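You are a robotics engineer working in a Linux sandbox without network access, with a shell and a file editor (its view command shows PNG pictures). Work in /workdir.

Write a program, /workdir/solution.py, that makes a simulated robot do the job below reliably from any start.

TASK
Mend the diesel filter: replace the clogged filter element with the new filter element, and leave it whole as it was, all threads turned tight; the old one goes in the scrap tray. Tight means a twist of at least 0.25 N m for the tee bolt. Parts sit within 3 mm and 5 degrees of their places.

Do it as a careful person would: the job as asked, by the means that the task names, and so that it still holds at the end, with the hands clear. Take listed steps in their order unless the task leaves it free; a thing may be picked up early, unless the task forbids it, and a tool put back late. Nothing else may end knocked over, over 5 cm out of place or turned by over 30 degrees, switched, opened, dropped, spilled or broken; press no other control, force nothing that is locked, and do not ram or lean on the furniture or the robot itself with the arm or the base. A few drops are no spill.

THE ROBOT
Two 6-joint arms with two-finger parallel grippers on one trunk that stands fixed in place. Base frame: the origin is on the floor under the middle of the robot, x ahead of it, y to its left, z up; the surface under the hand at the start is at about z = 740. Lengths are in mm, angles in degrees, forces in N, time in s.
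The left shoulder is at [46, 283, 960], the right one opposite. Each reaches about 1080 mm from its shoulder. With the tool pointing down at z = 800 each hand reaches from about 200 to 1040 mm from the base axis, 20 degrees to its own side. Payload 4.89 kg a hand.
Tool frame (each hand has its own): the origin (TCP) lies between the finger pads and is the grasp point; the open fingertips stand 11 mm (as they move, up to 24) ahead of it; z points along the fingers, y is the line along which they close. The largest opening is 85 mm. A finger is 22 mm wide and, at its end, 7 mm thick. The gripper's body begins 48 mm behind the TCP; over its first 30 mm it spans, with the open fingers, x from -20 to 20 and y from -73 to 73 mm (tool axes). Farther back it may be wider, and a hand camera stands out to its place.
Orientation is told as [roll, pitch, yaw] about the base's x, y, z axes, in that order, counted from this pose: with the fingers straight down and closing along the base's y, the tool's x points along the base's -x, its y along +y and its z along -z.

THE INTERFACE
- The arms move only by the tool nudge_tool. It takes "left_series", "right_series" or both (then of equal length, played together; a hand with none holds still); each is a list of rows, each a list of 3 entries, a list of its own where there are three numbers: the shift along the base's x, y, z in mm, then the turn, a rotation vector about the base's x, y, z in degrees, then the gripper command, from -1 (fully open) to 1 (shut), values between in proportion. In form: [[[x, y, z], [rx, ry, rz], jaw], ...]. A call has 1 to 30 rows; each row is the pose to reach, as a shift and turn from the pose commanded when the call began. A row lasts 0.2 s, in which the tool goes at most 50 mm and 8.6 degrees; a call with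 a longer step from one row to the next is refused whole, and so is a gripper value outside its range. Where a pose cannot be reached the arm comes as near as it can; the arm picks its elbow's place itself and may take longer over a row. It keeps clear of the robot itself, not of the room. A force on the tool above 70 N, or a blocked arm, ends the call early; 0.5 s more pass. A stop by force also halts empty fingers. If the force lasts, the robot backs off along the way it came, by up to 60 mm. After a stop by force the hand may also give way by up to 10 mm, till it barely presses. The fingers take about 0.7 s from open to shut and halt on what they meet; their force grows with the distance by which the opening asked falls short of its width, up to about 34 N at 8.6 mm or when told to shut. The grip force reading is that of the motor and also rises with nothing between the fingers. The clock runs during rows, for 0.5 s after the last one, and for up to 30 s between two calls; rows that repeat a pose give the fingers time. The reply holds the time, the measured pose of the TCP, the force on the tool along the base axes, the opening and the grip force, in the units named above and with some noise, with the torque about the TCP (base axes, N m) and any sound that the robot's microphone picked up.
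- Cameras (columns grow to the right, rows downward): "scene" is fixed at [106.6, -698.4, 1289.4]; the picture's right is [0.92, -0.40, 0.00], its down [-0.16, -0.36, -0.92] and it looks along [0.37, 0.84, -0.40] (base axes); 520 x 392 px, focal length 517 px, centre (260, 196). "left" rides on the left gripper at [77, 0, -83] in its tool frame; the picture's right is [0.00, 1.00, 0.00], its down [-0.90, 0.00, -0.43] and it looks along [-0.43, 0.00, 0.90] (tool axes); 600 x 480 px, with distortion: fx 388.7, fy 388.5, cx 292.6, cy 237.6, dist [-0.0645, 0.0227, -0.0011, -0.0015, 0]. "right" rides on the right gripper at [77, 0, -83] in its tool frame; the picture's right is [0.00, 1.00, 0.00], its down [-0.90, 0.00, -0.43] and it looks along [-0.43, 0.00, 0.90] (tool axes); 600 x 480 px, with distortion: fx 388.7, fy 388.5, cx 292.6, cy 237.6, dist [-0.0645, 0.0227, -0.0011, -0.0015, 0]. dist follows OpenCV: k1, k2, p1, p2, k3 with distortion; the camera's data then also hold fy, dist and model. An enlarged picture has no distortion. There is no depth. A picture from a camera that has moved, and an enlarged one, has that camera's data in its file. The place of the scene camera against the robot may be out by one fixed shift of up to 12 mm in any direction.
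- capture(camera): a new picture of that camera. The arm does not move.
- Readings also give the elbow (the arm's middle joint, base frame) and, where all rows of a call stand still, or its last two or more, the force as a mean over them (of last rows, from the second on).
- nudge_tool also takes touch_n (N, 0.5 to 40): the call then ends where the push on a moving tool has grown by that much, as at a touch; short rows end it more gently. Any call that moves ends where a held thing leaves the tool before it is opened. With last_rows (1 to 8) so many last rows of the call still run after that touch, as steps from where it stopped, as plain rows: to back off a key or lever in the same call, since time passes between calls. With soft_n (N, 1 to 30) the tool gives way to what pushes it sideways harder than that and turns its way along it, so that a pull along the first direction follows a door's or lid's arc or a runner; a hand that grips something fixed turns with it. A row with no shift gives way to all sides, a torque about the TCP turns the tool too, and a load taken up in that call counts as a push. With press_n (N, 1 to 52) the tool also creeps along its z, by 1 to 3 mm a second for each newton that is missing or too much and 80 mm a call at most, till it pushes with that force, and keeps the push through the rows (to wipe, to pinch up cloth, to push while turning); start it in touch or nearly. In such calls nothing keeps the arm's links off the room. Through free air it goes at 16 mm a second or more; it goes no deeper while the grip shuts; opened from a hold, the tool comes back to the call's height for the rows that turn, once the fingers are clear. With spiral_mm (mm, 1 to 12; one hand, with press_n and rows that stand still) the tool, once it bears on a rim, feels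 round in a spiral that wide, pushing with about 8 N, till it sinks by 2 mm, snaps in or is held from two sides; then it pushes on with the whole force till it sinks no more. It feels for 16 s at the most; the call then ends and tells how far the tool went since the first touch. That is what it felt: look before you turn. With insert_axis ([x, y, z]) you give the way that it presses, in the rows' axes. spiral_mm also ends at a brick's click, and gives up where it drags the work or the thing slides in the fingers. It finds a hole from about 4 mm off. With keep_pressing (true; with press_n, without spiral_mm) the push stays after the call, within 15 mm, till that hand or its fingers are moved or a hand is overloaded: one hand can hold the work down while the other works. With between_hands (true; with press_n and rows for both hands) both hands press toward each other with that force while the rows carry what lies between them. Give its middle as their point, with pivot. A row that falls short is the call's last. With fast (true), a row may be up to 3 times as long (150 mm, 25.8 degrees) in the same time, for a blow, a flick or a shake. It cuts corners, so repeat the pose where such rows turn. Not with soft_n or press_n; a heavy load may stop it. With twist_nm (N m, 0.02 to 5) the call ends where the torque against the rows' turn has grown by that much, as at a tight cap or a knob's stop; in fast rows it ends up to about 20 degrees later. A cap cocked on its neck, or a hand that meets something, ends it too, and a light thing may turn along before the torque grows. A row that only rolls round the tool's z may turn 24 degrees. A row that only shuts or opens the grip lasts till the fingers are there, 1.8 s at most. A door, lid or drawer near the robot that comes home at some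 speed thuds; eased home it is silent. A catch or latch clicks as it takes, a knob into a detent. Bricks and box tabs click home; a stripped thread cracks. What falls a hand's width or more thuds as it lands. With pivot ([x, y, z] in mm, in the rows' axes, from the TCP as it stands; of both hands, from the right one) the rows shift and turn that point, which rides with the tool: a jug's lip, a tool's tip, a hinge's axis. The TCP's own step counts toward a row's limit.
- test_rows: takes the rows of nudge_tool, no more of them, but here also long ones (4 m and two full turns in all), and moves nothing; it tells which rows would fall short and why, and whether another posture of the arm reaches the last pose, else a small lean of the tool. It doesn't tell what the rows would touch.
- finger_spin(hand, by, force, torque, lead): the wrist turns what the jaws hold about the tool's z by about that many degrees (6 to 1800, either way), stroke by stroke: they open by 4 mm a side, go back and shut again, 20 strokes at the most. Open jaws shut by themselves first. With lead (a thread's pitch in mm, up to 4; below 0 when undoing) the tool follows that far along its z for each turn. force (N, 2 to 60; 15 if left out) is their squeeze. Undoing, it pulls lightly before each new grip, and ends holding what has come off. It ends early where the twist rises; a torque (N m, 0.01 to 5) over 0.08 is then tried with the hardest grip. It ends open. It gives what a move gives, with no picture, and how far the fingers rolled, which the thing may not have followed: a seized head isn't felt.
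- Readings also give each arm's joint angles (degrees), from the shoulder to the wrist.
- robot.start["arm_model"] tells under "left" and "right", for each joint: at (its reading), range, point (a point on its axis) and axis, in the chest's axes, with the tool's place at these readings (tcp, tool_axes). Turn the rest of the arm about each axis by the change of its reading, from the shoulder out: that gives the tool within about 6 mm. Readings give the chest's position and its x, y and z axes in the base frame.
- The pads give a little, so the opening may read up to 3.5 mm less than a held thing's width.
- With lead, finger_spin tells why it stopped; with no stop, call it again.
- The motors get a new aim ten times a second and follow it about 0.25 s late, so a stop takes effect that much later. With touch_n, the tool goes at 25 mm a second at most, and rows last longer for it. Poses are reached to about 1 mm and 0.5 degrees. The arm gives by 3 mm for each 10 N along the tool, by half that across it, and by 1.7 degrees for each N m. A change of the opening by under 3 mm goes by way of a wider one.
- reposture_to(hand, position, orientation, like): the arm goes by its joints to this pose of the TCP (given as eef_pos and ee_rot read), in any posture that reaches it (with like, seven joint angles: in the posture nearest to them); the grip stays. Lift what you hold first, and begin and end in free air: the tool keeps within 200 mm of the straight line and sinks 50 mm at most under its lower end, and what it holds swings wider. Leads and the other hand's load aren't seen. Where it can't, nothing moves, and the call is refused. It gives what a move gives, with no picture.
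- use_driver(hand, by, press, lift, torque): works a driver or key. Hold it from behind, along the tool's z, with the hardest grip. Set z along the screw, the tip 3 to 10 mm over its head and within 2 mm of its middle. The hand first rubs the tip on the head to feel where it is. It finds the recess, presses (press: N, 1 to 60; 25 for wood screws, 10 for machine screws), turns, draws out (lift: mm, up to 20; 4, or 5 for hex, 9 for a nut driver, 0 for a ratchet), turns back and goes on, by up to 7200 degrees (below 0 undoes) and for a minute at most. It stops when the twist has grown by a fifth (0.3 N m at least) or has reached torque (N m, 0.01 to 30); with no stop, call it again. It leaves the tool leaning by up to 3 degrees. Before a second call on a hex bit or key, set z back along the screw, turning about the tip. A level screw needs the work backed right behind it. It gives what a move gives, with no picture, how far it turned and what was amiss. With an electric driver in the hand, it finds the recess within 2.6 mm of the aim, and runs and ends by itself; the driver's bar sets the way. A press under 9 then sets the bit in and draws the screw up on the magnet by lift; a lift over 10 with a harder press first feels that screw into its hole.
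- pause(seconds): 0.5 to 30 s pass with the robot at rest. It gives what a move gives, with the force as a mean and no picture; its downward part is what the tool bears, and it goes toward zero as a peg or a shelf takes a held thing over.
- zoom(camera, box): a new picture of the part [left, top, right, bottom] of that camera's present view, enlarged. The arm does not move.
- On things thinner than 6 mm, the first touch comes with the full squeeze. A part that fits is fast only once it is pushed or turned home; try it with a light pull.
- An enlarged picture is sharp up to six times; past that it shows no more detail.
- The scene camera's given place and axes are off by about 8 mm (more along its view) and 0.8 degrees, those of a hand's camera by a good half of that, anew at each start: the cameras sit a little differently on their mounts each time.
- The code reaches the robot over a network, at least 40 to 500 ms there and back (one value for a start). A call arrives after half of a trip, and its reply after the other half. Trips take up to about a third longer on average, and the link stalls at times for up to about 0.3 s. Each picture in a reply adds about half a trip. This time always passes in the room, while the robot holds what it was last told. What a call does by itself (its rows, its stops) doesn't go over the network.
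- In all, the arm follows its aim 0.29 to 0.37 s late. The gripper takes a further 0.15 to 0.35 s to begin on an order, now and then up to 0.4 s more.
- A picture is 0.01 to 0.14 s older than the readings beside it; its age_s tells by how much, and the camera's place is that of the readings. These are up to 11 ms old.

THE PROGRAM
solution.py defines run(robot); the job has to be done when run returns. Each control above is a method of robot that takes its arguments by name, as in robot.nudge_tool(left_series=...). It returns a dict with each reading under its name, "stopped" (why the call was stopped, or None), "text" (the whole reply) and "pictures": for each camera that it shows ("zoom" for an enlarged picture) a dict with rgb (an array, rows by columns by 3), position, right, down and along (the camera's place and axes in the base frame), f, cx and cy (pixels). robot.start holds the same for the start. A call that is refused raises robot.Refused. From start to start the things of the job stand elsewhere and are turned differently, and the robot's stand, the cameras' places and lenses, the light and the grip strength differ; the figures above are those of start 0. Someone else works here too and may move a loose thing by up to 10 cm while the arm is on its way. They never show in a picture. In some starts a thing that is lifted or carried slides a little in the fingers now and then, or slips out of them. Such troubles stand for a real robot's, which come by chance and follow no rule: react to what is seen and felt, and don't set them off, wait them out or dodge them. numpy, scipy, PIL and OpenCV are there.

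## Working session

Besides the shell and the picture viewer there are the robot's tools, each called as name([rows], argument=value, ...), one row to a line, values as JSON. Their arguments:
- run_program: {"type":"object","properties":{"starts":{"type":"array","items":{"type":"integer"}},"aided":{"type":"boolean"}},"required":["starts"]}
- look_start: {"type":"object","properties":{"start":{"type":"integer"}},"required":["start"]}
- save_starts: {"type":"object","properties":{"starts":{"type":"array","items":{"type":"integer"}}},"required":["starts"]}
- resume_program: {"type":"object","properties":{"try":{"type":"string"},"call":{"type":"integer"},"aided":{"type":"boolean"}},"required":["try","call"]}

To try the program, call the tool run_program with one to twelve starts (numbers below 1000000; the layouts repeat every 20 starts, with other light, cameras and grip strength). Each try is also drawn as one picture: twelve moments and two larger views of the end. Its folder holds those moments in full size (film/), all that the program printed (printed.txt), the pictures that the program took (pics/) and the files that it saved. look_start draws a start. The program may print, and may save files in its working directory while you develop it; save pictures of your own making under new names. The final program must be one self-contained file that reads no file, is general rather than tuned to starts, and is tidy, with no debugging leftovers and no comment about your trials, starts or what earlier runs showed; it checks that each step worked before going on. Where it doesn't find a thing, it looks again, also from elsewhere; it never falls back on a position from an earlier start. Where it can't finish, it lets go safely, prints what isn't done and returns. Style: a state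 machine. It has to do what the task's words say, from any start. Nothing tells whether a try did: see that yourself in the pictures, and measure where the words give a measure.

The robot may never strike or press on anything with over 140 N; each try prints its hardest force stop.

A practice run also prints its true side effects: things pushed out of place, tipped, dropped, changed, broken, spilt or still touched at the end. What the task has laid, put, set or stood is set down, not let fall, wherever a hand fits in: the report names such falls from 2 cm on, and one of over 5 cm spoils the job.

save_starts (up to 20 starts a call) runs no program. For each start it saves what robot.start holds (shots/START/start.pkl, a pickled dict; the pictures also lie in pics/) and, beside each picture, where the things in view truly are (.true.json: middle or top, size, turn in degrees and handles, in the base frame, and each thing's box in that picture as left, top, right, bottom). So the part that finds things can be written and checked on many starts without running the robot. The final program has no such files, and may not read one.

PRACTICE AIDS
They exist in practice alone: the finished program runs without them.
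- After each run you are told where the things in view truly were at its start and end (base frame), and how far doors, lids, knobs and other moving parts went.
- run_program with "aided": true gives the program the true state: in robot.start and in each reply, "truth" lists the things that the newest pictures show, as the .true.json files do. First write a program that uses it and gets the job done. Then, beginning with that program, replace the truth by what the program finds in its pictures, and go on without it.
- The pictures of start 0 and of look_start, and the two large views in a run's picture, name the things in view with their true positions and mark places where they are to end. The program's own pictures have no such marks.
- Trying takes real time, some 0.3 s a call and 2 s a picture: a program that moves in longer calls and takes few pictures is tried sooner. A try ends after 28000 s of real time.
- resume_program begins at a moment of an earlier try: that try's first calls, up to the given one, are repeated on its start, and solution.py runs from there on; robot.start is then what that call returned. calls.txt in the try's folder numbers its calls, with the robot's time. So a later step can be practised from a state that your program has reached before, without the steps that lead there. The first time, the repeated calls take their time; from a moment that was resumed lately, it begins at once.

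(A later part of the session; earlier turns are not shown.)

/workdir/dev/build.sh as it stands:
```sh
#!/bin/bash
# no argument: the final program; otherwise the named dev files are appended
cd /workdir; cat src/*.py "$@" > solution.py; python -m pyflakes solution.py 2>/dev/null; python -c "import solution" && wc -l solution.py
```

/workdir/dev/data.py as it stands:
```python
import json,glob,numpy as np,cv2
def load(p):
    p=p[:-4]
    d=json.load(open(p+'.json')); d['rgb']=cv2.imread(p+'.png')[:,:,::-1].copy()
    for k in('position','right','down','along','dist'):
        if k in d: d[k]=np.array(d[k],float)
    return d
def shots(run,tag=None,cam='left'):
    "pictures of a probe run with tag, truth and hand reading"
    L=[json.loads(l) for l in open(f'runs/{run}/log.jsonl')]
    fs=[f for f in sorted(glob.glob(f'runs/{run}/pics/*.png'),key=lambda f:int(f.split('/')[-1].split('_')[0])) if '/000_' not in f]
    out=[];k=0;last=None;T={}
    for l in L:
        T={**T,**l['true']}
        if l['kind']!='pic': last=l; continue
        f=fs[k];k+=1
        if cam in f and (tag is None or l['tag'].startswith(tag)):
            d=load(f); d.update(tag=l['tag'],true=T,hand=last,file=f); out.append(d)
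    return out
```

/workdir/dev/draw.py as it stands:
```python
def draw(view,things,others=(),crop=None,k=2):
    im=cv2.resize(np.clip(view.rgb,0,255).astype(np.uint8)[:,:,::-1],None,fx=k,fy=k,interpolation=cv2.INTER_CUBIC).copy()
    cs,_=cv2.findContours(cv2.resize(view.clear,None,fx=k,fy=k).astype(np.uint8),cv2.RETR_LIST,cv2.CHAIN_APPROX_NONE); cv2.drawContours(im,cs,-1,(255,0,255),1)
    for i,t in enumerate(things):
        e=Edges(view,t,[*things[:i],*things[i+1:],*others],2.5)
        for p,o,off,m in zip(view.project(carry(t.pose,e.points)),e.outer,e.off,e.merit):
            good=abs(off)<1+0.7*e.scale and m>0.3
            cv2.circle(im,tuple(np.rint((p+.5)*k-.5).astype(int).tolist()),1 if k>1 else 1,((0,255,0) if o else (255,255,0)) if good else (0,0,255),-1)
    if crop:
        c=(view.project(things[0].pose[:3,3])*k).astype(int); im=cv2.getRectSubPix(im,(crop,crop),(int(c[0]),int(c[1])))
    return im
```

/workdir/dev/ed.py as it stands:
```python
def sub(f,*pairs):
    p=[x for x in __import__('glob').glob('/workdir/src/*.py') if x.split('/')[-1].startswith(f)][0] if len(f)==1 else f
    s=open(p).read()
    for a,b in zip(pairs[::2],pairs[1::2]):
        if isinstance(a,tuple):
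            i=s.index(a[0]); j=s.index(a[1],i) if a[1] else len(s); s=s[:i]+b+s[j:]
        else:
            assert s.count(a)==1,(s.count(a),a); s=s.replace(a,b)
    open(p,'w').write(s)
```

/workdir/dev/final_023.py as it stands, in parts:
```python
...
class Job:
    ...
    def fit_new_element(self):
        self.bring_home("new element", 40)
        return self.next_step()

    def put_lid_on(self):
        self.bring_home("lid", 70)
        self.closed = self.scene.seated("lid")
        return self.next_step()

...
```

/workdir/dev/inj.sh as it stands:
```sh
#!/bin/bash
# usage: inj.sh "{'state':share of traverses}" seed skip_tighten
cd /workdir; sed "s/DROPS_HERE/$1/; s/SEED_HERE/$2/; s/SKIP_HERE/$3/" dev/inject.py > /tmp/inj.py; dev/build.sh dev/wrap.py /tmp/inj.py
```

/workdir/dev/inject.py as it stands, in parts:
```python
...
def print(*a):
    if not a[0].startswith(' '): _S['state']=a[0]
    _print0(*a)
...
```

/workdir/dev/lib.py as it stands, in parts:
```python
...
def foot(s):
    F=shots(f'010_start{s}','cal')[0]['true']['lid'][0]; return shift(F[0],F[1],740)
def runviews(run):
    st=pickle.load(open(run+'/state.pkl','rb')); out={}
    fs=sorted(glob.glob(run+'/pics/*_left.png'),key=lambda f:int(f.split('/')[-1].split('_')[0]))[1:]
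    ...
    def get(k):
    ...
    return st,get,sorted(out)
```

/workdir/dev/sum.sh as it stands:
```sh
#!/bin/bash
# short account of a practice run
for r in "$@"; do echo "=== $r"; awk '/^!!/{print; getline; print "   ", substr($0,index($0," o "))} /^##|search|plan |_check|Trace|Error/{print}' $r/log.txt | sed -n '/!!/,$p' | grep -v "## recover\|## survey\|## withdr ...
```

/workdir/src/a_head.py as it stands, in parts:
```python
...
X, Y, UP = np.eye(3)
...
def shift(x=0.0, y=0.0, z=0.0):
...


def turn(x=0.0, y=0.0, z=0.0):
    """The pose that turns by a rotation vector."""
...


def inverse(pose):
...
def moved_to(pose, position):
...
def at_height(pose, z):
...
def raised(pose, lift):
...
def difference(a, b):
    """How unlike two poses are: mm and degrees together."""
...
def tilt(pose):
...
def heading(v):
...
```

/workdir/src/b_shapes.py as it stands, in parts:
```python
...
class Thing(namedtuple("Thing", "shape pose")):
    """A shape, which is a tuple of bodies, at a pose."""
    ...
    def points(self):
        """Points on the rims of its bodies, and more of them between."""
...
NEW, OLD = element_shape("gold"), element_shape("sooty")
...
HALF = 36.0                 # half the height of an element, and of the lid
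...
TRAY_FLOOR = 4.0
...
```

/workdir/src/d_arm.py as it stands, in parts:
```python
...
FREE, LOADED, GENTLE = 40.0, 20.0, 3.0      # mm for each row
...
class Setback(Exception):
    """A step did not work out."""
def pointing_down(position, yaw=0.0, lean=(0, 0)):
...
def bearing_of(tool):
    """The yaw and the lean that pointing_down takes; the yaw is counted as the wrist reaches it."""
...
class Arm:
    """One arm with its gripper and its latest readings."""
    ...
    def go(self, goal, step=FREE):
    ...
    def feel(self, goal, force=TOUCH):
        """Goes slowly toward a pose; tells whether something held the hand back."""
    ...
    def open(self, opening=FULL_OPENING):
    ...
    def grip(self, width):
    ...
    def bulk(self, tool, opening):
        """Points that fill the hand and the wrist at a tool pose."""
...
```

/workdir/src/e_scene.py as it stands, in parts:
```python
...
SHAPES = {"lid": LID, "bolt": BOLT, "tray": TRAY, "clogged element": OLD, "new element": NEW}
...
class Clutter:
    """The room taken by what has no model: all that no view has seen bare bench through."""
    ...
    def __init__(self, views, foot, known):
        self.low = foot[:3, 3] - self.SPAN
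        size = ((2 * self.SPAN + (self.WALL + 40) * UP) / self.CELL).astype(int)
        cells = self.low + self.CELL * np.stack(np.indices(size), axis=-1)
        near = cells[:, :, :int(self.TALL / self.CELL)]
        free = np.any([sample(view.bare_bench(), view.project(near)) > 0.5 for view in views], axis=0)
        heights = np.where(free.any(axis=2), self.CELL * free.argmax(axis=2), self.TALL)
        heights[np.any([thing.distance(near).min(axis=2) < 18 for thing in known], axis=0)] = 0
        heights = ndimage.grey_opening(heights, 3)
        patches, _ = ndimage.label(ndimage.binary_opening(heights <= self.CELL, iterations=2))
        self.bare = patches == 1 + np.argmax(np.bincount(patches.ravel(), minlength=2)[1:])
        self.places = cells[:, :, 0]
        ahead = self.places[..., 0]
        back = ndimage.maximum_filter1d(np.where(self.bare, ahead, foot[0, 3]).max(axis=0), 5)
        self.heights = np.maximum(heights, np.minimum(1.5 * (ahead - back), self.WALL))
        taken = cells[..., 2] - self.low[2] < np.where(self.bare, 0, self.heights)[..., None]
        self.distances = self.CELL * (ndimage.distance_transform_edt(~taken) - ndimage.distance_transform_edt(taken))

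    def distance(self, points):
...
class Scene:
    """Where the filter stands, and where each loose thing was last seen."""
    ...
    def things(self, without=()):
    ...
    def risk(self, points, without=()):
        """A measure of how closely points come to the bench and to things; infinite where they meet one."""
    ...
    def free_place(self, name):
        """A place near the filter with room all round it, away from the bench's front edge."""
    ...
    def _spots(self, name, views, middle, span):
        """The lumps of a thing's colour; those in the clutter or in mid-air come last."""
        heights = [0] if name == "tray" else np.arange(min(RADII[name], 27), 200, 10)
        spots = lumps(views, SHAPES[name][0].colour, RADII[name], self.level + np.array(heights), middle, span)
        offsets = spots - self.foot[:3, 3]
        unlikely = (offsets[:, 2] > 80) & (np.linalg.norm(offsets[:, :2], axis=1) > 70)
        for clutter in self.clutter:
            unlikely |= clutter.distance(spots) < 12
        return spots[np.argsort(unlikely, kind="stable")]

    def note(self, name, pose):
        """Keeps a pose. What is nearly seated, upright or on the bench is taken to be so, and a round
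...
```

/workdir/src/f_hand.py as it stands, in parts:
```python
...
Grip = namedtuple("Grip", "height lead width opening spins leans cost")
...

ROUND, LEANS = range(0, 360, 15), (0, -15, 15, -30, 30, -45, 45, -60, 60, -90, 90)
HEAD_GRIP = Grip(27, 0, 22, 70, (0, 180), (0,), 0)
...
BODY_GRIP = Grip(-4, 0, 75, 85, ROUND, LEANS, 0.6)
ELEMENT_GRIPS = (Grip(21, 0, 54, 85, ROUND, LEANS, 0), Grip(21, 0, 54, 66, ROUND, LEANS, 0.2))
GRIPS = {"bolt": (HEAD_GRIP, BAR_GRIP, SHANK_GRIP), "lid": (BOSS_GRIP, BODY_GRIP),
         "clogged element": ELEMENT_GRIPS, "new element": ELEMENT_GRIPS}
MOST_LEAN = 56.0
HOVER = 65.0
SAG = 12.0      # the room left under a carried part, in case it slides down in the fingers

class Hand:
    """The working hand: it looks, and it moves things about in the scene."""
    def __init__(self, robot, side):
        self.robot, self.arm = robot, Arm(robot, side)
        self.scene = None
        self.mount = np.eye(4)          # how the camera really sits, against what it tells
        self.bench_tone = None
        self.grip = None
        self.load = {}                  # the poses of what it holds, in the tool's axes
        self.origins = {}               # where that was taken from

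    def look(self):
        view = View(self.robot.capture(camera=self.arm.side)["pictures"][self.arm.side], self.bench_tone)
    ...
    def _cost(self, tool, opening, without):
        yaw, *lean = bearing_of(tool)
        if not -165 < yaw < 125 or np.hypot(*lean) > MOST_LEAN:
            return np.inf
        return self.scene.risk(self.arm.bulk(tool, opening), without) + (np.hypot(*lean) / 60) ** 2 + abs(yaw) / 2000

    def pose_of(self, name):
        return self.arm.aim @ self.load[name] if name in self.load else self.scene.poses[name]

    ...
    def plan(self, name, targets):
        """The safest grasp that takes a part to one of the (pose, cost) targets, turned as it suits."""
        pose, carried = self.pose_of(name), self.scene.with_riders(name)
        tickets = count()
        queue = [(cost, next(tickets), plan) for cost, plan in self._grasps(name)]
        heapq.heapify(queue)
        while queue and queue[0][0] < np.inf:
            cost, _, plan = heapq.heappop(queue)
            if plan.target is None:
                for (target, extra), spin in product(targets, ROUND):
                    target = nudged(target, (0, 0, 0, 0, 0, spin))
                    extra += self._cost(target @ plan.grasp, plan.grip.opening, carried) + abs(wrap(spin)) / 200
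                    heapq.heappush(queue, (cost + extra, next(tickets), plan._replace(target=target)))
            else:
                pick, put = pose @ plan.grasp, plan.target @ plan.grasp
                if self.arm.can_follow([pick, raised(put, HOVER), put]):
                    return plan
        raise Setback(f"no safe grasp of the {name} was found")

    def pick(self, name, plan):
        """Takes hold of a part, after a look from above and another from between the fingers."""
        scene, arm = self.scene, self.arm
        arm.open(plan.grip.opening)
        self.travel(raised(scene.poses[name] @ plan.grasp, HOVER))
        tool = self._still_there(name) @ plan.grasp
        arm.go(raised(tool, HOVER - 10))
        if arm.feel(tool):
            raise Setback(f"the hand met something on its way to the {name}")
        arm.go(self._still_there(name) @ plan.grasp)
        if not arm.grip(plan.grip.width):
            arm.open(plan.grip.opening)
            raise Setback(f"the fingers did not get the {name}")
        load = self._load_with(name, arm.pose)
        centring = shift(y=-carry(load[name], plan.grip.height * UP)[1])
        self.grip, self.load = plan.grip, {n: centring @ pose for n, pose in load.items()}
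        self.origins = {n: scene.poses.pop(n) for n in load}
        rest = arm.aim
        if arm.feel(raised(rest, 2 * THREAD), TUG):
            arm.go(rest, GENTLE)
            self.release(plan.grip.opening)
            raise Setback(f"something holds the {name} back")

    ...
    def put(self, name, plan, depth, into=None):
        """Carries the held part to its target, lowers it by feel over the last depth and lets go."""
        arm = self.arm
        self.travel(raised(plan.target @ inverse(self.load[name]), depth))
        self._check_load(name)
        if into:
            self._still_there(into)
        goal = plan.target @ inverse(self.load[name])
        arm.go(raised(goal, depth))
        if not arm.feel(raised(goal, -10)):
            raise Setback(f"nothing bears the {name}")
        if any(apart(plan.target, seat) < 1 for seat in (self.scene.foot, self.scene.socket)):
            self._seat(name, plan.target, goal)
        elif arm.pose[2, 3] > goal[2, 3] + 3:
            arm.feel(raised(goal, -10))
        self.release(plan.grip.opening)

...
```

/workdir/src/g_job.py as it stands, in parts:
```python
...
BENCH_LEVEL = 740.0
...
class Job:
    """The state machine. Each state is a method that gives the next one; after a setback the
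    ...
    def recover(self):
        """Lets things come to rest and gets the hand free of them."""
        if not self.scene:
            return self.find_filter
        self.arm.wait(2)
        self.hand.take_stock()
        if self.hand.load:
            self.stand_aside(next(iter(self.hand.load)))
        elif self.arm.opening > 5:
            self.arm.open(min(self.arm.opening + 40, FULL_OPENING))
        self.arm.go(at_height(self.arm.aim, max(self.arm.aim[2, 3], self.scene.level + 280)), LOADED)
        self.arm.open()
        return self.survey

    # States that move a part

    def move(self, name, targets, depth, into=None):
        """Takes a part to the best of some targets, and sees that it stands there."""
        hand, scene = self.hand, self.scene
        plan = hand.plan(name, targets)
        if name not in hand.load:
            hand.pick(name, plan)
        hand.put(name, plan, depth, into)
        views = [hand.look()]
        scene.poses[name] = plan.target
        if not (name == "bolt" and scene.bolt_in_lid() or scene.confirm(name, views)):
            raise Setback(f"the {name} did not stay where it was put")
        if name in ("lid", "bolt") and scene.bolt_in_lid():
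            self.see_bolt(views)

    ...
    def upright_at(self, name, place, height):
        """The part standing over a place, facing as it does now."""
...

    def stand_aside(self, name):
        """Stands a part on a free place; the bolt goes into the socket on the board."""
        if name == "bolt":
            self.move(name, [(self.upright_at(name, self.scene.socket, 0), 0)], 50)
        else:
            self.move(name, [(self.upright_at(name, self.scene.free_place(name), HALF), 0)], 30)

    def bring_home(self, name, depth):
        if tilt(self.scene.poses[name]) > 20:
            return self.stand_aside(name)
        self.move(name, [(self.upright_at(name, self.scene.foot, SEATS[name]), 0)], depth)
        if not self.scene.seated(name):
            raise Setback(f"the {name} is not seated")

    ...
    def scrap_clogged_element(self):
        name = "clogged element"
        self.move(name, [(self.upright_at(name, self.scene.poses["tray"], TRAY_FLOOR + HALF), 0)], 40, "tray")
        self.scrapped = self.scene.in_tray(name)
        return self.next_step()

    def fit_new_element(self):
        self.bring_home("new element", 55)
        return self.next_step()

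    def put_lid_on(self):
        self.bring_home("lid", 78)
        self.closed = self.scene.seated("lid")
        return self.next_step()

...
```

View /workdir/view/c204.png

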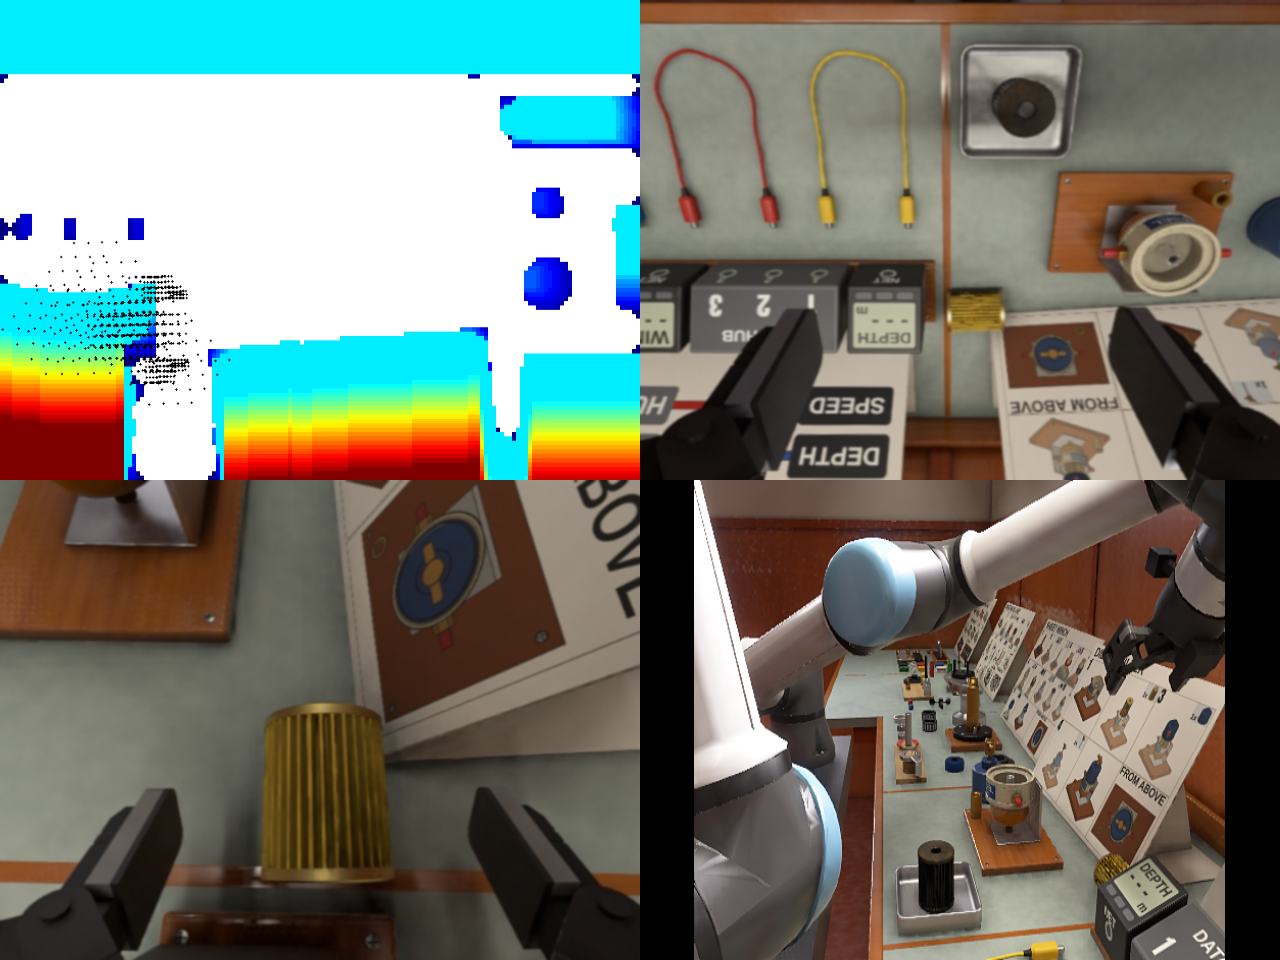

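```bash
cd /workdir && python - <<'E'
exec(open('dev/ed.py').read())
sub('f',('ELEMENT_GRIPS = ','GRIPS = {'),'''ELEMENT_GRIPS = (Grip(21, 0, 54, 85, ROUND, LEANS, 0), Grip(21, 0, 54, 66, ROUND, LEANS, 0.2),
                 Grip(-21, 0, 54, 85, ROUND, (-135, 135, -90, 90), 0), Grip(0, 0, 54, 66, ROUND, (-90, 90), 0.2))
''','MOST_LEAN = 56.0\n','MOST_LEAN, MOST_COST = 56.0, 12.0\n','SAG = 12.0','SAG = 22.0',
'''# where that was taken from
''','''# where that was taken from
        self.snags = []                 # the tool poses on the way to which it met something
''',
('        return self.scene.risk(self.arm.bulk','    def pose_of'),'''        risk = self.scene.risk(self.arm.bulk(tool, opening), without)
        risk += 2 * sum(difference(tool, snag) < 20 for snag in self.snags)
        return risk + (np.hypot(*lean) / 60) ** 2 + abs(yaw) / 2000

''','queue[0][0] < np.inf','queue[0][0] < MOST_COST',
'''        if arm.feel(tool):
''','''        if arm.feel(tool):
            self.snags.append(tool)
''','inverse(self.load[name]), depth))','inverse(self.load[name]), depth + SAG))')
sub('g','-4.2))','-3.6))','scene.poses[name] = plan.target','scene.note(name, plan.target)',
('    def stand_aside','    def bring_home'),'''    def restings(self, name, place):
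        """The ways to set a part down on a level place, with their costs: on end, or lying as it does."""
        pose, upright = self.hand.pose_of(name), self.upright_at(name, place, HALF)
        targets = [(upright, 0)]
        if "element" in name:
            targets.append((upright @ turn(y=180), 0))
        if 60 < tilt(pose) < 140:
            lying = turn(z=180 - heading(pose[:3, 2])) @ moved_to(pose, 0)
            lowest = Thing(SHAPES[name], lying).points()[:, 2].min()
            targets.append((moved_to(lying, place[:3, 3] - lowest * UP), 2))
        return targets

    def stand_aside(self, name):
        """Stands a part on a free place; the bolt goes into the socket on the board."""
        if name == "bolt":
            self.move(name, [(self.upright_at(name, self.scene.socket, 0), 0)], 50)
        else:
            self.move(name, self.restings(name, self.scene.free_place(name)), 25)
        if tilt(self.scene.poses[name]) > 20:
            raise Setback(f"the {name} is not upright yet")

''','''        name = "clogged element"
        self.move(name, [(self.upright_at(name, self.scene.poses["tray"], TRAY_FLOOR + HALF), 0)], 40, "tray")
''','''        name = "clogged element"
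        self.move(name, self.restings(name, raised(self.scene.poses["tray"], TRAY_FLOOR)), 35, "tray")
''','"new element", 55','"new element", 40','"lid", 78','"lid", 70',
'''        self.arm.go(at_height(self.arm.aim, max(self.arm.aim[2, 3], self.scene.level + 280)), LOADED)
        self.arm.open()
        return self.survey
''','''        self.lift_hand()
        return self.survey

    def lift_hand(self):
        self.arm.go(at_height(self.arm.aim, max(self.arm.aim[2, 3], BENCH_LEVEL + 280)), LOADED)
        self.arm.open()
''','''        self.arm.open()
        self.arm.go(at_height(self.arm.aim, BENCH_LEVEL + 400))
''','''        self.arm.open()
        self.lift_hand()
        self.arm.go(pointing_down((*self.arm.aim[:2, 3], BENCH_LEVEL + 400), bearing_of(self.arm.aim)[0]))
''')
E
cat > /tmp/t5.py <<'E'
exec(open('dev/lib.py').read())
import types
def scene_at(run,k):
    st,get,keys=runviews(run); sc=Scene(st['foot']); sc.poses=dict(get(15).poses)
    sc.clutter=[Clutter([get(i) for i in range(2,11)],sc.foot,sc.things())]; sc.poses=dict(get(k).poses); return sc,get
sc,get=scene_at('runs/027_start204',40)
arm=Arm.__new__(Arm); arm.shoulder=np.array([46,283,960.]); arm.can_follow=lambda c:True
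h=Hand.__new__(Hand); h.arm=arm; h.scene=sc; h.load={}; h.snags=[]
j=Job.__new__(Job); j.hand=h; j.scene=sc; name='new element'
def show():
    t=time.process_time()
    try:
        r=h.plan(name,j.restings(name,sc.free_place(name))); pick=sc.poses[name]@r.grasp
        print(sc.poses[name][:3,3],round(heading(sc.poses[name][:3,2])),r.grip[:4],bearing_of(pick).round(),bearing_of(r.target@r.grasp).round(),round(tilt(r.target)),round(h._cost(pick,r.grip.opening,[name]),1),round(time.process_time()-t,1))
    except Setback as e: print(sc.poses[name][:3,3],round(heading(sc.poses[name][:3,2])),e)
show()
rng=np.random.default_rng(0); n=0
while n<22:
    p=shift(rng.uniform(260,680),rng.uniform(-200,420),767)@turn(z=rng.uniform(0,360))@turn(y=89.9); P=Thing(NEW,p).points()
    g=min([t.distance(P).min() for t in sc.things([name])]+[sc.clutter[0].distance(P).min()+6])
    if 0<g<8: sc.note(name,p); show(); n+=1
E
python /tmp/t5.py
```

```text
[592.97 -53.05 767.17] -88 (21, 0, 54, 85) [-88.  -0.  -0.] [-150.   -0.    0.] 90 0.5 0.5
[343.8  384.11 767.  ] 131 (-21, 0, 54, 85) [-49.   0.   0.] [0. 0. 0.] 90 0.5 0.5
[444.96 391.85 767.  ] 180 (21, 0, 54, 66) [ -0.  -0. -30.] [ 15.   8. -29.] 90 4.0 0.3
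[542.97  -2.83 767.  ] -104 (21, 0, 54, 85) [76. -0.  0.] [-0.  0.  0.] 90 0.5 0.8
[535.15 366.49 767.  ] 23 (0, 0, 54, 66) [-157.    0.   -0.] [0. 0. 0.] 90 1.1 0.5
[557.54 289.28 767.  ] -72 no safe grasp of the new element was found
[395.36 293.92 767.  ] 81 (-21, 0, 54, 85) [-99.  45.  -7.] [-129.  -35.   28.] 180 2.0 0.7
[555.59 309.08 767.  ] -7 no safe grasp of the new element was found
[407.23 -93.97 767.  ] 141 (21, 0, 54, 85) [-39.   0.   0.] [0. 0. 0.] 90 0.2 0.6
[552.38   3.35 767.  ] 63 (-21, 0, 54, 85) [-117.    0.   -0.] [0. 0. 0.] 90 0.4 0.7
[425.56 415.05 767.  ] -27 (21, 0, 54, 85) [-27.  -0.  -0.] [-150.   -0.    0.] 90 1.1 0.4
[377.97 253.04 767.  ] -155 (21, 0, 54, 85) [25. -0.  0.] [0. 0. 0.] 90 0.7 0.7
[ 440.34 -115.2   767.  ] -121 (21, 0, 54, 85) [ 59.  38. -23.] [ 59. -39.  23.] 0 1.1 1.0
[419.98 -48.99 767.  ] 106 (-21, 0, 54, 85) [-74.  -4.  14.] [-15. -14.   4.] 90 1.4 0.5
[436.37 396.6  767.  ] 165 (21, 0, 54, 66) [-15.   0.   0.] [0. 0. 0.] 90 1.0 0.3
[271.68 212.89 767.  ] 79 no safe grasp of the new element was found
[363.18 249.75 767.  ] 171 (21, 0, 54, 85) [-9.  0.  0.] [0. 0. 0.] 90 0.4 0.6
[421.76 -92.23 767.  ] -86 (21, 0, 54, 85) [-86.  45.   3.] [-56. -37. -25.] 0 1.1 1.2
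[457.33   2.05 767.  ] -96 (21, 0, 54, 85) [-96.  45.  -4.] [-126.  -37.   26.] 0 1.3 1.1
[ 349.13 -119.36  767.  ] 45 (-21, 0, 54, 85) [-135.    0.   -0.] [0. 0. 0.] 90 0.5 0.8
[496.94 -81.41 767.  ] -84 (-21, 0, 54, 85) [ 96. -45.  -5.] [ 51.  35. -28.] 180 1.7 0.7
[529.54  13.8  767.  ] -158 (-21, 0, 54, 85) [22. -0.  0.] [0. 0. 0.] 90 1.3 0.6
[277.45 142.69 767.  ] 66 (21, 0, 54, 66) [ 66. -41.  18.] [ 66.  41. -18.] 0 6.3 0.5
```

```bash
cd /workdir && python - <<'E'
exec(open('dev/ed.py').read())
sub('f',('ELEMENT_GRIPS = ','GRIPS = {"bolt"'),'''ELEMENT_GRIPS = [Grip(height, 0, 54, opening, ROUND, leans, cost)
                 for height, leans in ((21, LEANS), (0, (-90, 90)), (-21, [180 + lean for lean in LEANS]))
                 for opening, cost in ((85, 0), (66, 0.2))]
''','-60, 60, -90, 90)','-60, 60, -75, 75, -90, 90)')
sub('e','''        self.heights = np.maximum(heights, np.minimum(1.5 * (ahead - back), self.WALL))
''','''        self.front = np.median(np.where(self.bare, ahead, foot[0, 3]).min(axis=0))
        self.heights = np.maximum(heights * (ahead > self.front), np.minimum(1.5 * (ahead - back), self.WALL))
''','unlikely |= clutter.distance(spots) < 12','unlikely |= (clutter.distance(spots) < 12) | (spots[:, 0] < clutter.front)')
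E
python /tmp/t5.py | awk '/no safe/ || $(NF-1)>1.5 || $NF>2'; dev/inj.sh "{'fit new element':1,'scrap clogged element':1}" 2 True
```

```text
[444.96 391.85 767.  ] 180 (21, 0, 54, 66) [ -0.  -0. -30.] [ 15.   8. -29.] 90 4.0 0.5
[557.54 289.28 767.  ] -72 no safe grasp of the new element was found
[395.36 293.92 767.  ] 81 (-21, 0, 54, 85) [-99.  45.  -7.] [-129.  -35.   28.] 180 2.0 1.9
[555.59 309.08 767.  ] -7 no safe grasp of the new element was found
[ 440.34 -115.2   767.  ] -121 (21, 0, 54, 85) [ 59.  38. -23.] [ 59. -39.  23.] 0 1.1 2.5
[496.94 -81.41 767.  ] -84 (-21, 0, 54, 85) [ 96. -45.  -5.] [ 51.  35. -28.] 180 1.7 1.7
[548.02 278.39 767.  ] 143 (21, 0, 54, 85) [-36. -12.   9.] [  0. -15.   0.] 90 5.5 0.5
1495 solution.py
```

run_program(starts=[1,4,7,11,16,19], aided=true)

```text
start 1: the program ran to its end; ended at 490 s after 237 calls; force stops 0; side effects: none; picture: runs/028_start1/film.png
truly, at the start (base frame, mm): new filter element middle [475.0, -100.0, 776.0], turned -171.0 degrees; filter lid middle [470.0, 90.0, 880.0], turned -90.0 degrees; tee bolt middle [470.0, 90.0, 887.0], turned -90.0 degrees; scrap tray top [320.0, -65.0, 744.0], turned -90.0 degrees; leaflet middle [697.0, 120.0, 873.0], turned -87.0 degrees; yellow plug middle [448.0, -187.0, 748.0], turned -90.0 degrees; yellow plug middle [448.0, -283.0, 748.0], turned -90.0 degrees; wiring chart middle [726.0, -400.0, 873.0], turned -90.0 degrees; red plug middle [448.0, -352.0, 748.0], turned -90.0 degrees; yellow lead middle [335.0, -235.0, 743.0]; jaw crown middle [525.0, 425.0, 750.0], turned -90.0 degrees; scrap tray middle [320.0, -65.0, 752.0], turned -90.0 degrees
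truly, at the end (base frame, mm): filter lid middle [469.0, 90.0, 880.0], turned -90.0 degrees; tee bolt middle [470.0, 90.0, 895.0], turned 97.0 degrees; clogged filter element middle [319.0, -66.0, 780.0], turned -34.0 degrees; scrap tray top [320.0, -65.0, 744.0], turned -90.0 degrees; leaflet middle [697.0, 120.0, 873.0], turned -87.0 degrees; red plug middle [448.0, -448.0, 748.0], turned -90.0 degrees; red plug middle [448.0, -352.0, 748.0], turned -90.0 degrees; red lead middle [335.0, -400.0, 743.0]; scrap tray middle [320.0, -65.0, 752.0], turned -90.0 degrees; wiring chart middle [726.0, -400.0, 873.0], turned -90.0 degrees
  setback: the part slipped out of the fingers
  setback: the part slipped out of the fingers
Done: the filter is mended.

start 4: the program ran to its end; ended at 705 s after 299 calls; force stops 0; side effects: none; picture: runs/028_start4/film.png
truly, at the start (base frame, mm): new filter element middle [460.0, -67.0, 776.0], turned -68.0 degrees; filter lid middle [470.0, 140.0, 880.0], turned -90.0 degrees; tee bolt middle [470.0, 140.0, 887.0], turned -90.0 degrees; scrap tray top [320.0, -15.0, 744.0], turned -90.0 degrees; leaflet middle [693.0, 185.0, 873.0], turned -86.0 degrees; feeder arm middle [309.0, 433.0, 773.0], turned -70.0 degrees; yellow plug middle [448.0, -137.0, 748.0], turned -90.0 degrees; jaw crown middle [525.0, 475.0, 750.0], turned -90.0 degrees; top nut middle [415.0, 475.0, 750.0], turned -90.0 degrees; drive shaft middle [305.0, 518.0, 802.0], turned -90.0 degrees
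truly, at the end (base frame, mm): filter lid middle [471.0, 140.0, 880.0], turned -90.0 degrees; tee bolt middle [470.0, 140.0, 895.0], turned 93.0 degrees; clogged filter element middle [319.0, -15.0, 780.0], turned -92.0 degrees; scrap tray top [320.0, -15.0, 744.0], turned -90.0 degrees; leaflet middle [693.0, 185.0, 873.0], turned -86.0 degrees; red plug middle [448.0, -398.0, 748.0], turned -90.0 degrees; scrap tray middle [320.0, -15.0, 752.0], turned -90.0 degrees
  setback: the part slipped out of the fingers
  setback: the new element is no longer where it was
  setback: the part slipped out of the fingers
  setback: the new element is not upright yet
Done: the filter is mended.

start 7: the program ran to its end; ended at 561 s after 260 calls; force stops 0; side effects: none; picture: runs/028_start7/film.png
truly, at the start (base frame, mm): new filter element middle [554.0, -19.0, 776.0], turned 152.0 degrees; filter lid middle [520.0, 140.0, 880.0], turned -90.0 degrees; tee bolt middle [520.0, 140.0, 887.0], turned -90.0 degrees; scrap tray top [370.0, -15.0, 744.0], turned -90.0 degrees; jaw crown middle [575.0, 475.0, 750.0], turned -90.0 degrees; leaflet middle [728.0, 156.0, 873.0], turned -94.0 degrees; top nut middle [465.0, 475.0, 750.0], turned -90.0 degrees; yellow plug middle [498.0, -137.0, 748.0], turned -90.0 degrees; yellow plug middle [498.0, -233.0, 748.0], turned -90.0 degrees; red plug middle [498.0, -302.0, 748.0], turned -90.0 degrees; yellow lead middle [385.0, -185.0, 743.0]; leaflet middle [764.0, 645.0, 873.0], turned -90.0 degrees
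truly, at the end (base frame, mm): filter lid middle [521.0, 140.0, 880.0], turned -91.0 degrees; tee bolt middle [520.0, 140.0, 894.0], turned -81.0 degrees; clogged filter element middle [370.0, -16.0, 780.0], turned -88.0 degrees; scrap tray top [370.0, -15.0, 744.0], turned -90.0 degrees; leaflet middle [728.0, 156.0, 873.0], turned -94.0 degrees; red plug middle [498.0, -398.0, 748.0], turned -90.0 degrees
  setback: something holds the lid back
  setback: the part slipped out of the fingers
  setback: the part slipped out of the fingers
Done: the filter is mended.

start 11: the program ran to its end; ended at 602 s after 270 calls; force stops 0; side effects: none; picture: runs/028_start11/film.png
truly, at the start (base frame, mm): new filter element middle [454.0, -124.0, 776.0], turned -132.0 degrees; filter lid middle [470.0, 40.0, 880.0], turned -90.0 degrees; tee bolt middle [470.0, 40.0, 887.0], turned -90.0 degrees; scrap tray top [320.0, -115.0, 744.0], turned -90.0 degrees; leaflet middle [667.0, 89.0, 873.0], turned -77.0 degrees; wiring chart middle [726.0, -450.0, 873.0], turned -90.0 degrees; yellow plug middle [448.0, -237.0, 748.0], turned -90.0 degrees; jaw crown middle [525.0, 375.0, 750.0], turned -90.0 degrees; feeder arm middle [309.0, 333.0, 773.0], turned -70.0 degrees; top nut middle [415.0, 375.0, 750.0], turned -90.0 degrees
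truly, at the end (base frame, mm): filter lid middle [470.0, 40.0, 880.0], turned -90.0 degrees; tee bolt middle [470.0, 40.0, 895.0], turned 97.0 degrees; clogged filter element middle [329.0, -112.0, 770.0], turned 120.0 degrees; scrap tray top [328.0, -110.0, 744.0], turned -97.0 degrees; leaflet middle [667.0, 89.0, 873.0], turned -77.0 degrees; red plug middle [448.0, -498.0, 748.0], turned -90.0 degrees; red plug middle [448.0, -402.0, 748.0], turned -90.0 degrees; red lead middle [335.0, -450.0, 743.0]; wiring chart middle [726.0, -450.0, 873.0], turned -90.0 degrees; scrap tray middle [328.0, -110.0, 752.0], turned -97.0 degrees
  setback: the part slipped out of the fingers
  setback: the tray is no longer where it was
  setback: the clogged element is not upright yet
  setback: the part slipped out of the fingers
Done: the filter is mended.

start 16: the program ran to its end; ended at 555 s after 255 calls; force stops 0; side effects: none; picture: runs/028_start16/film.png
truly, at the start (base frame, mm): new filter element middle [510.0, -70.0, 776.0], turned -15.0 degrees; filter lid middle [520.0, 140.0, 880.0], turned -90.0 degrees; tee bolt middle [520.0, 140.0, 887.0], turned -90.0 degrees; scrap tray top [370.0, -15.0, 744.0], turned -90.0 degrees; leaflet middle [729.0, 179.0, 873.0], turned -83.0 degrees; yellow plug middle [498.0, -137.0, 748.0], turned -90.0 degrees
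truly, at the end (base frame, mm): filter lid middle [521.0, 140.0, 880.0], turned -90.0 degrees; tee bolt middle [520.0, 140.0, 895.0], turned 93.0 degrees; clogged filter element middle [369.0, -15.0, 780.0], turned -84.0 degrees; scrap tray top [370.0, -15.0, 744.0], turned -90.0 degrees; leaflet middle [729.0, 179.0, 873.0], turned -83.0 degrees; red plug middle [498.0, -398.0, 748.0], turned -90.0 degrees; scrap tray middle [370.0, -15.0, 752.0], turned -90.0 degrees
  setback: the part slipped out of the fingers
  setback: the part slipped out of the fingers
  setback: the part slipped out of the fingers
Done: the filter is mended.

start 19: the program ran to its end; ended at 912 s after 404 calls; force stops 0; side effects: none; picture: runs/028_start19/film.png
truly, at the start (base frame, mm): new filter element middle [458.0, -90.0, 776.0], turned -8.0 degrees; filter lid middle [470.0, 90.0, 880.0], turned -90.0 degrees; tee bolt middle [470.0, 90.0, 887.0], turned -90.0 degrees; scrap tray top [320.0, -65.0, 744.0], turned -90.0 degrees; leaflet middle [662.0, 78.0, 873.0], turned -87.0 degrees; jaw crown middle [525.0, 425.0, 750.0], turned -90.0 degrees; yellow plug middle [448.0, -187.0, 748.0], turned -90.0 degrees; top nut middle [415.0, 425.0, 750.0], turned -90.0 degrees; yellow plug middle [448.0, -283.0, 748.0], turned -90.0 degrees
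truly, at the end (base frame, mm): filter lid middle [470.0, 89.0, 880.0], turned -90.0 degrees; tee bolt middle [470.0, 90.0, 895.0], turned -90.0 degrees; clogged filter element middle [320.0, -65.0, 780.0], turned -100.0 degrees; scrap tray top [320.0, -65.0, 744.0], turned -90.0 degrees; leaflet middle [683.0, 90.0, 873.0], turned -93.0 degrees; red plug middle [448.0, -448.0, 748.0], turned -90.0 degrees; red plug middle [448.0, -352.0, 748.0], turned -90.0 degrees; wiring chart middle [726.0, -400.0, 873.0], turned -90.0 degrees; red lead middle [335.0, -400.0, 743.0]; scrap tray middle [320.0, -65.0, 752.0], turned -90.0 degrees
  setback: something holds the lid back
  setback: the part slipped out of the fingers
  setback: the clogged element is not to be seen
  setback: the fingers did not get the clogged element
  setback: the fingers did not get the clogged element
  setback: the part slipped out of the fingers
Done: the filter is mended.
```

```bash
cd /workdir && sed -i 's/|_check|/|/' dev/sum.sh; dev/sum.sh runs/028_start{11,19} | cut -c1-150; grep -n "did not get" -B12 runs/028_start19/log.txt | grep -v "picture\|test_rows" | cut -c1-190 | head -16
```

```text
=== runs/028_start11
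!! drop injected at row 4 of 14 [-55.0, -56.0, 0.0]
     o 0.0  thud new [460, -125, 776]y-135t0 clog[408, -96, 773]y139t102
##   setback: the part slipped out of the fingers
    search clogged element [405.5, -94.4, 777.3] tilt 82.9 yaw 166 err [-2.5, 1.6, 4.3] true tilt 102 0.54/0.74 [0.43, 0.41] (6.1s)
    search clogged element [406.7, -96.5, 772.7] tilt 77.7 yaw 97 err [-1.3, -0.5, -0.3] true tilt 102 0.66/0.91 [0.58, 0.34] (1.4s)
## scrap clogged element
    plan (21, 0, 54, 85) pick [87.0, -3.0, 0.0] put [-150.0, 1.0, -2.0] at [320.6, -116.5, 777.6] (0.9s)
##   setback: the tray is no longer where it was
    plan (21, 0, 54, 85) pick [-150.0, 1.0, -2.0] put [45.0, -2.0, 2.0] at [554.3, -128.4, 773.7] (0.0s)
##   setback: the clogged element is not upright yet
    search clogged element [556.0, -125.6, 766.9] tilt 89.9 yaw -46 err [-0.0, -0.6, 0.9] true tilt 90 0.77/0.77 [0.58] (7.0s)
    search clogged element [556.5, -125.9, 763.9] tilt 90.4 yaw -45 err [0.5, -0.9, -2.1] true tilt 90 0.84/0.96 [0.83, 0.48] (2.1s)
## scrap clogged element
    plan (0, 0, 54, 85) pick [45.0, -0.0, 0.0] put [30.0, -0.0, 0.0] at [327.8, -111.4, 771.0] (1.2s)
## fit new element
    plan (21, 0, 54, 85) pick [4.0, 0.0, 0.0] put [4.0, 0.0, 0.0] at [470.3, 39.6, 855.8] (3.4s)
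!! drop injected at row 0 of 12 [0.0, 6.0, -0.0]
     o 0.0  thud new [464, -119, 776]y-128t0
##   setback: the part slipped out of the fingers
## fit new element
    plan (21, 0, 54, 85) pick [34.0, 0.0, 0.0] put [34.0, 0.0, 0.0] at [470.3, 39.6, 855.8] (3.4s)
## put lid on
    plan (44, 0, 34, 64) pick [-90.0, 0.0, 0.0] put [-90.0, 0.0, 0.0] at [470.3, 39.6, 879.8] (0.7s)
## tighten bolt
## Done: the filter is mended.
=== runs/028_start19
!! drop injected at row 0 of 14 [-5.0, -5.0, -0.0]
     o 0.1   clog[457, 79, 874]y-90t30
##   setback: the part slipped out of the fingers
    search clogged element [757.6, 360.3, 809.8] tilt 85.7 yaw 23 err [300.6, 281.3, -64.2] true tilt 30 0.54/0.38 [0.51, 0.65] (6.8s)
    search clogged element NONE (2.2s)
    search clogged element NONE (2.4s)
    search clogged element [451.6, 81.6, 874.0] tilt 28.3 yaw -54 err [-5.4, 2.6, 0.0] true tilt 30 0.63/0.79 [0.67] (0.9s)
    search clogged element [453.7, 74.8, 872.1] tilt 17.7 yaw -12 err [-3.3, -4.2, -1.9] true tilt 30 0.63/0.38 [0.37] (16.3s)
    search clogged element [448.7, 72.6, 872.0] tilt 10.3 yaw 42 err [-8.3, -6.4, -2.0] true tilt 30 0.68/0.75 [0.64] (1.2s)
    search clogged element [531.5, -201.3, 763.7] tilt 91.2 yaw -170 err [74.5, -280.3, -110.3] true tilt 30 0.36/1.00 [] (2.0s)
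##   setback: the clogged element is not to be seen
    search clogged element [456.3, 78.6, 874.5] tilt 28.7 yaw 8 err [-0.7, -0.4, 0.5] true tilt 30 0.74/0.64 [0.57] (7.6s)
    search clogged element [451.6, 81.8, 877.9] tilt 31.6 yaw 3 err [-5.4, 2.8, 3.9] true tilt 30 0.75/0.86 [0.69] (1.1s)
## scrap clogged element
    plan (21, 0, 54, 85) pick [69.0, 15.0, -6.0] put [69.0, -14.0, 5.0] at [320.3, -65.3, 780.0] (2.8s)
##   setback: the fingers did not get the clogged element
## scrap clogged element
    plan (21, 0, 54, 85) pick [59.0, 14.0, -9.0] put [59.0, -13.0, 8.0] at [320.5, -65.3, 780.0] (2.7s)
##   setback: the fingers did not get the clogged element
    search clogged element [449.6, 82.0, 874.1] tilt 21.1 yaw -10 err [-7.4, 1.0, 1.1] true tilt 28 0.69/0.54 [0.45] (6.1s)
    search clogged element [451.6, 83.5, 874.3] tilt 26.3 yaw -24 err [-5.4, 2.5, 1.3] true tilt 28 0.66/0.77 [0.43] (0.9s)
    search clogged element [727.8, 335.1, 917.2] tilt 88.8 yaw 178 err [270.8, 254.1, 44.2] true tilt 28 0.42/1.00 [0.41] (2.5s)
    search clogged element [457.0, 80.7, 873.3] tilt 27.6 yaw 14 err [-0.0, -0.3, 0.3] true tilt 28 0.73/0.47 [0.33] (15.9s)
    search clogged element [456.5, 80.9, 873.0] tilt 28.3 yaw -27 err [-0.5, -0.1, 0.0] true tilt 28 0.88/0.66 [0.68] (0.9s)
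## scrap clogged element
    plan (21, 0, 54, 85) pick [34.0, 7.0, -11.0] put [34.0, -8.0, 12.0] at [320.4, -65.2, 780.0] (1.6s)
## fit new element
    plan (21, 0, 54, 85) pick [-7.0, 0.0, 0.0] put [-7.0, 0.0, 0.0] at [470.3, 89.9, 856.0] (2.7s)
!! drop injected at row 0 of 13 [0.0, 6.0, -0.0]
     o 0.0  thud new [479, -49, 776]y-8t0
##   setback: the part slipped out of the fingers
    search new element [478.4, -49.2, 777.0] tilt 0.2 yaw -90 err [-0.6, -0.2, 1.0] true tilt 0 0.92/0.78 [] (7.9s)
    search new element [478.9, -49.0, 774.0] tilt 0.3 yaw -10 err [-0.1, 0.0, -2.0] true tilt 0 0.93/1.00 [0.93] (1.0s)
## fit new element
    plan (21, 0, 54, 85) pick [-40.0, 0.0, 0.0] put [-40.0, 0.0, 0.0] at [470.3, 89.9, 856.0] (2.3s)
## put lid on
    plan (44, 0, 34, 64) pick [-75.0, 0.0, 0.0] put [-75.0, 0.0, 0.0] at [470.3, 89.9, 880.0] (0.7s)
## tighten bolt
## Done: the filter is mended.
309-    plan (21, 0, 54, 85) pick [69.0, 15.0, -6.0] put [69.0, -14.0, 5.0] at [320.3, -65.3, 780.0] (2.8s)
310-245 558.0 22  [447.9, 71.1, 961.5] [0.1, -16.7, 68.4] F [-0.3, -0.3, -0.4] T 0.0 o 85.1   
312-    confirm clogged element [450.8, 78.9, 877.9] tilt 31.6 yaw -110 err [-6.2, -0.1, 3.9] true tilt 30 0.67/0.85 0.70/0.85 (0.1s)
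313-247 560.1 4  [446.6, 68.4, 950.8] [0.1, -16.7, 69.9] F [0.1, 0.4, -0.3] T -0.01 o 85.1   
314-248 565.4 22 {'touch_n': 4.0} [447.4, 68.9, 896.0] [0.1, -16.7, 69.9] F [0.1, -0.6, -0.6] T -0.04 o 85.1   
316-    confirm clogged element [450.9, 77.6, 877.9] tilt 31.6 yaw -112 err [-6.1, -1.4, 3.9] true tilt 30 0.44/0.53 0.38/0.53 (0.1s)
317-250 567.6 4  [447.1, 67.7, 896.1] [0.1, -16.7, 67.9] F [-0.1, -1.0, 0.8] T -0.02 o 85.1   
318-251 570.1 2  [447.3, 67.2, 897.0] [-0.3, -16.6, 67.8] F [0.73, -1.26, 1.67] T -0.1 o 58.5   clog[457, 79, 874]y-91t29
319-252 571.8 1  [446.9, 67.6, 896.0] [-0.3, -16.6, 68.3] F [0.45, -0.44, 0.8] T -0.01 o 85.0   clog[457, 80, 873]y-93t28
320:##   setback: the fingers did not get the clogged element
--
341-    plan (21, 0, 54, 85) pick [59.0, 14.0, -9.0] put [59.0, -13.0, 8.0] at [320.5, -65.3, 780.0] (2.7s)
342-265 597.6 14  [447.6, 74.4, 960.9] [0.1, -16.8, 59.0] F [-0.2, -0.3, 0.7] T 0.0 o 85.0   
344-    confirm clogged element [451.4, 81.0, 877.9] tilt 31.6 yaw -116 err [-5.6, 1.0, 4.9] true tilt 28 0.27/0.83 0.61/0.90 (0.1s)
345-267 599.7 4  [446.7, 70.6, 950.9] [0.1, -16.8, 63.5] F [0.5, 0.4, 0.6] T 0.03 o 85.0   
346-268 605.0 22 {'touch_n': 4.0} [446.4, 71.2, 895.9] [0.1, -16.8, 63.5] F [0.6, -0.5, 0.0] T 0.01 o 85.0   
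```

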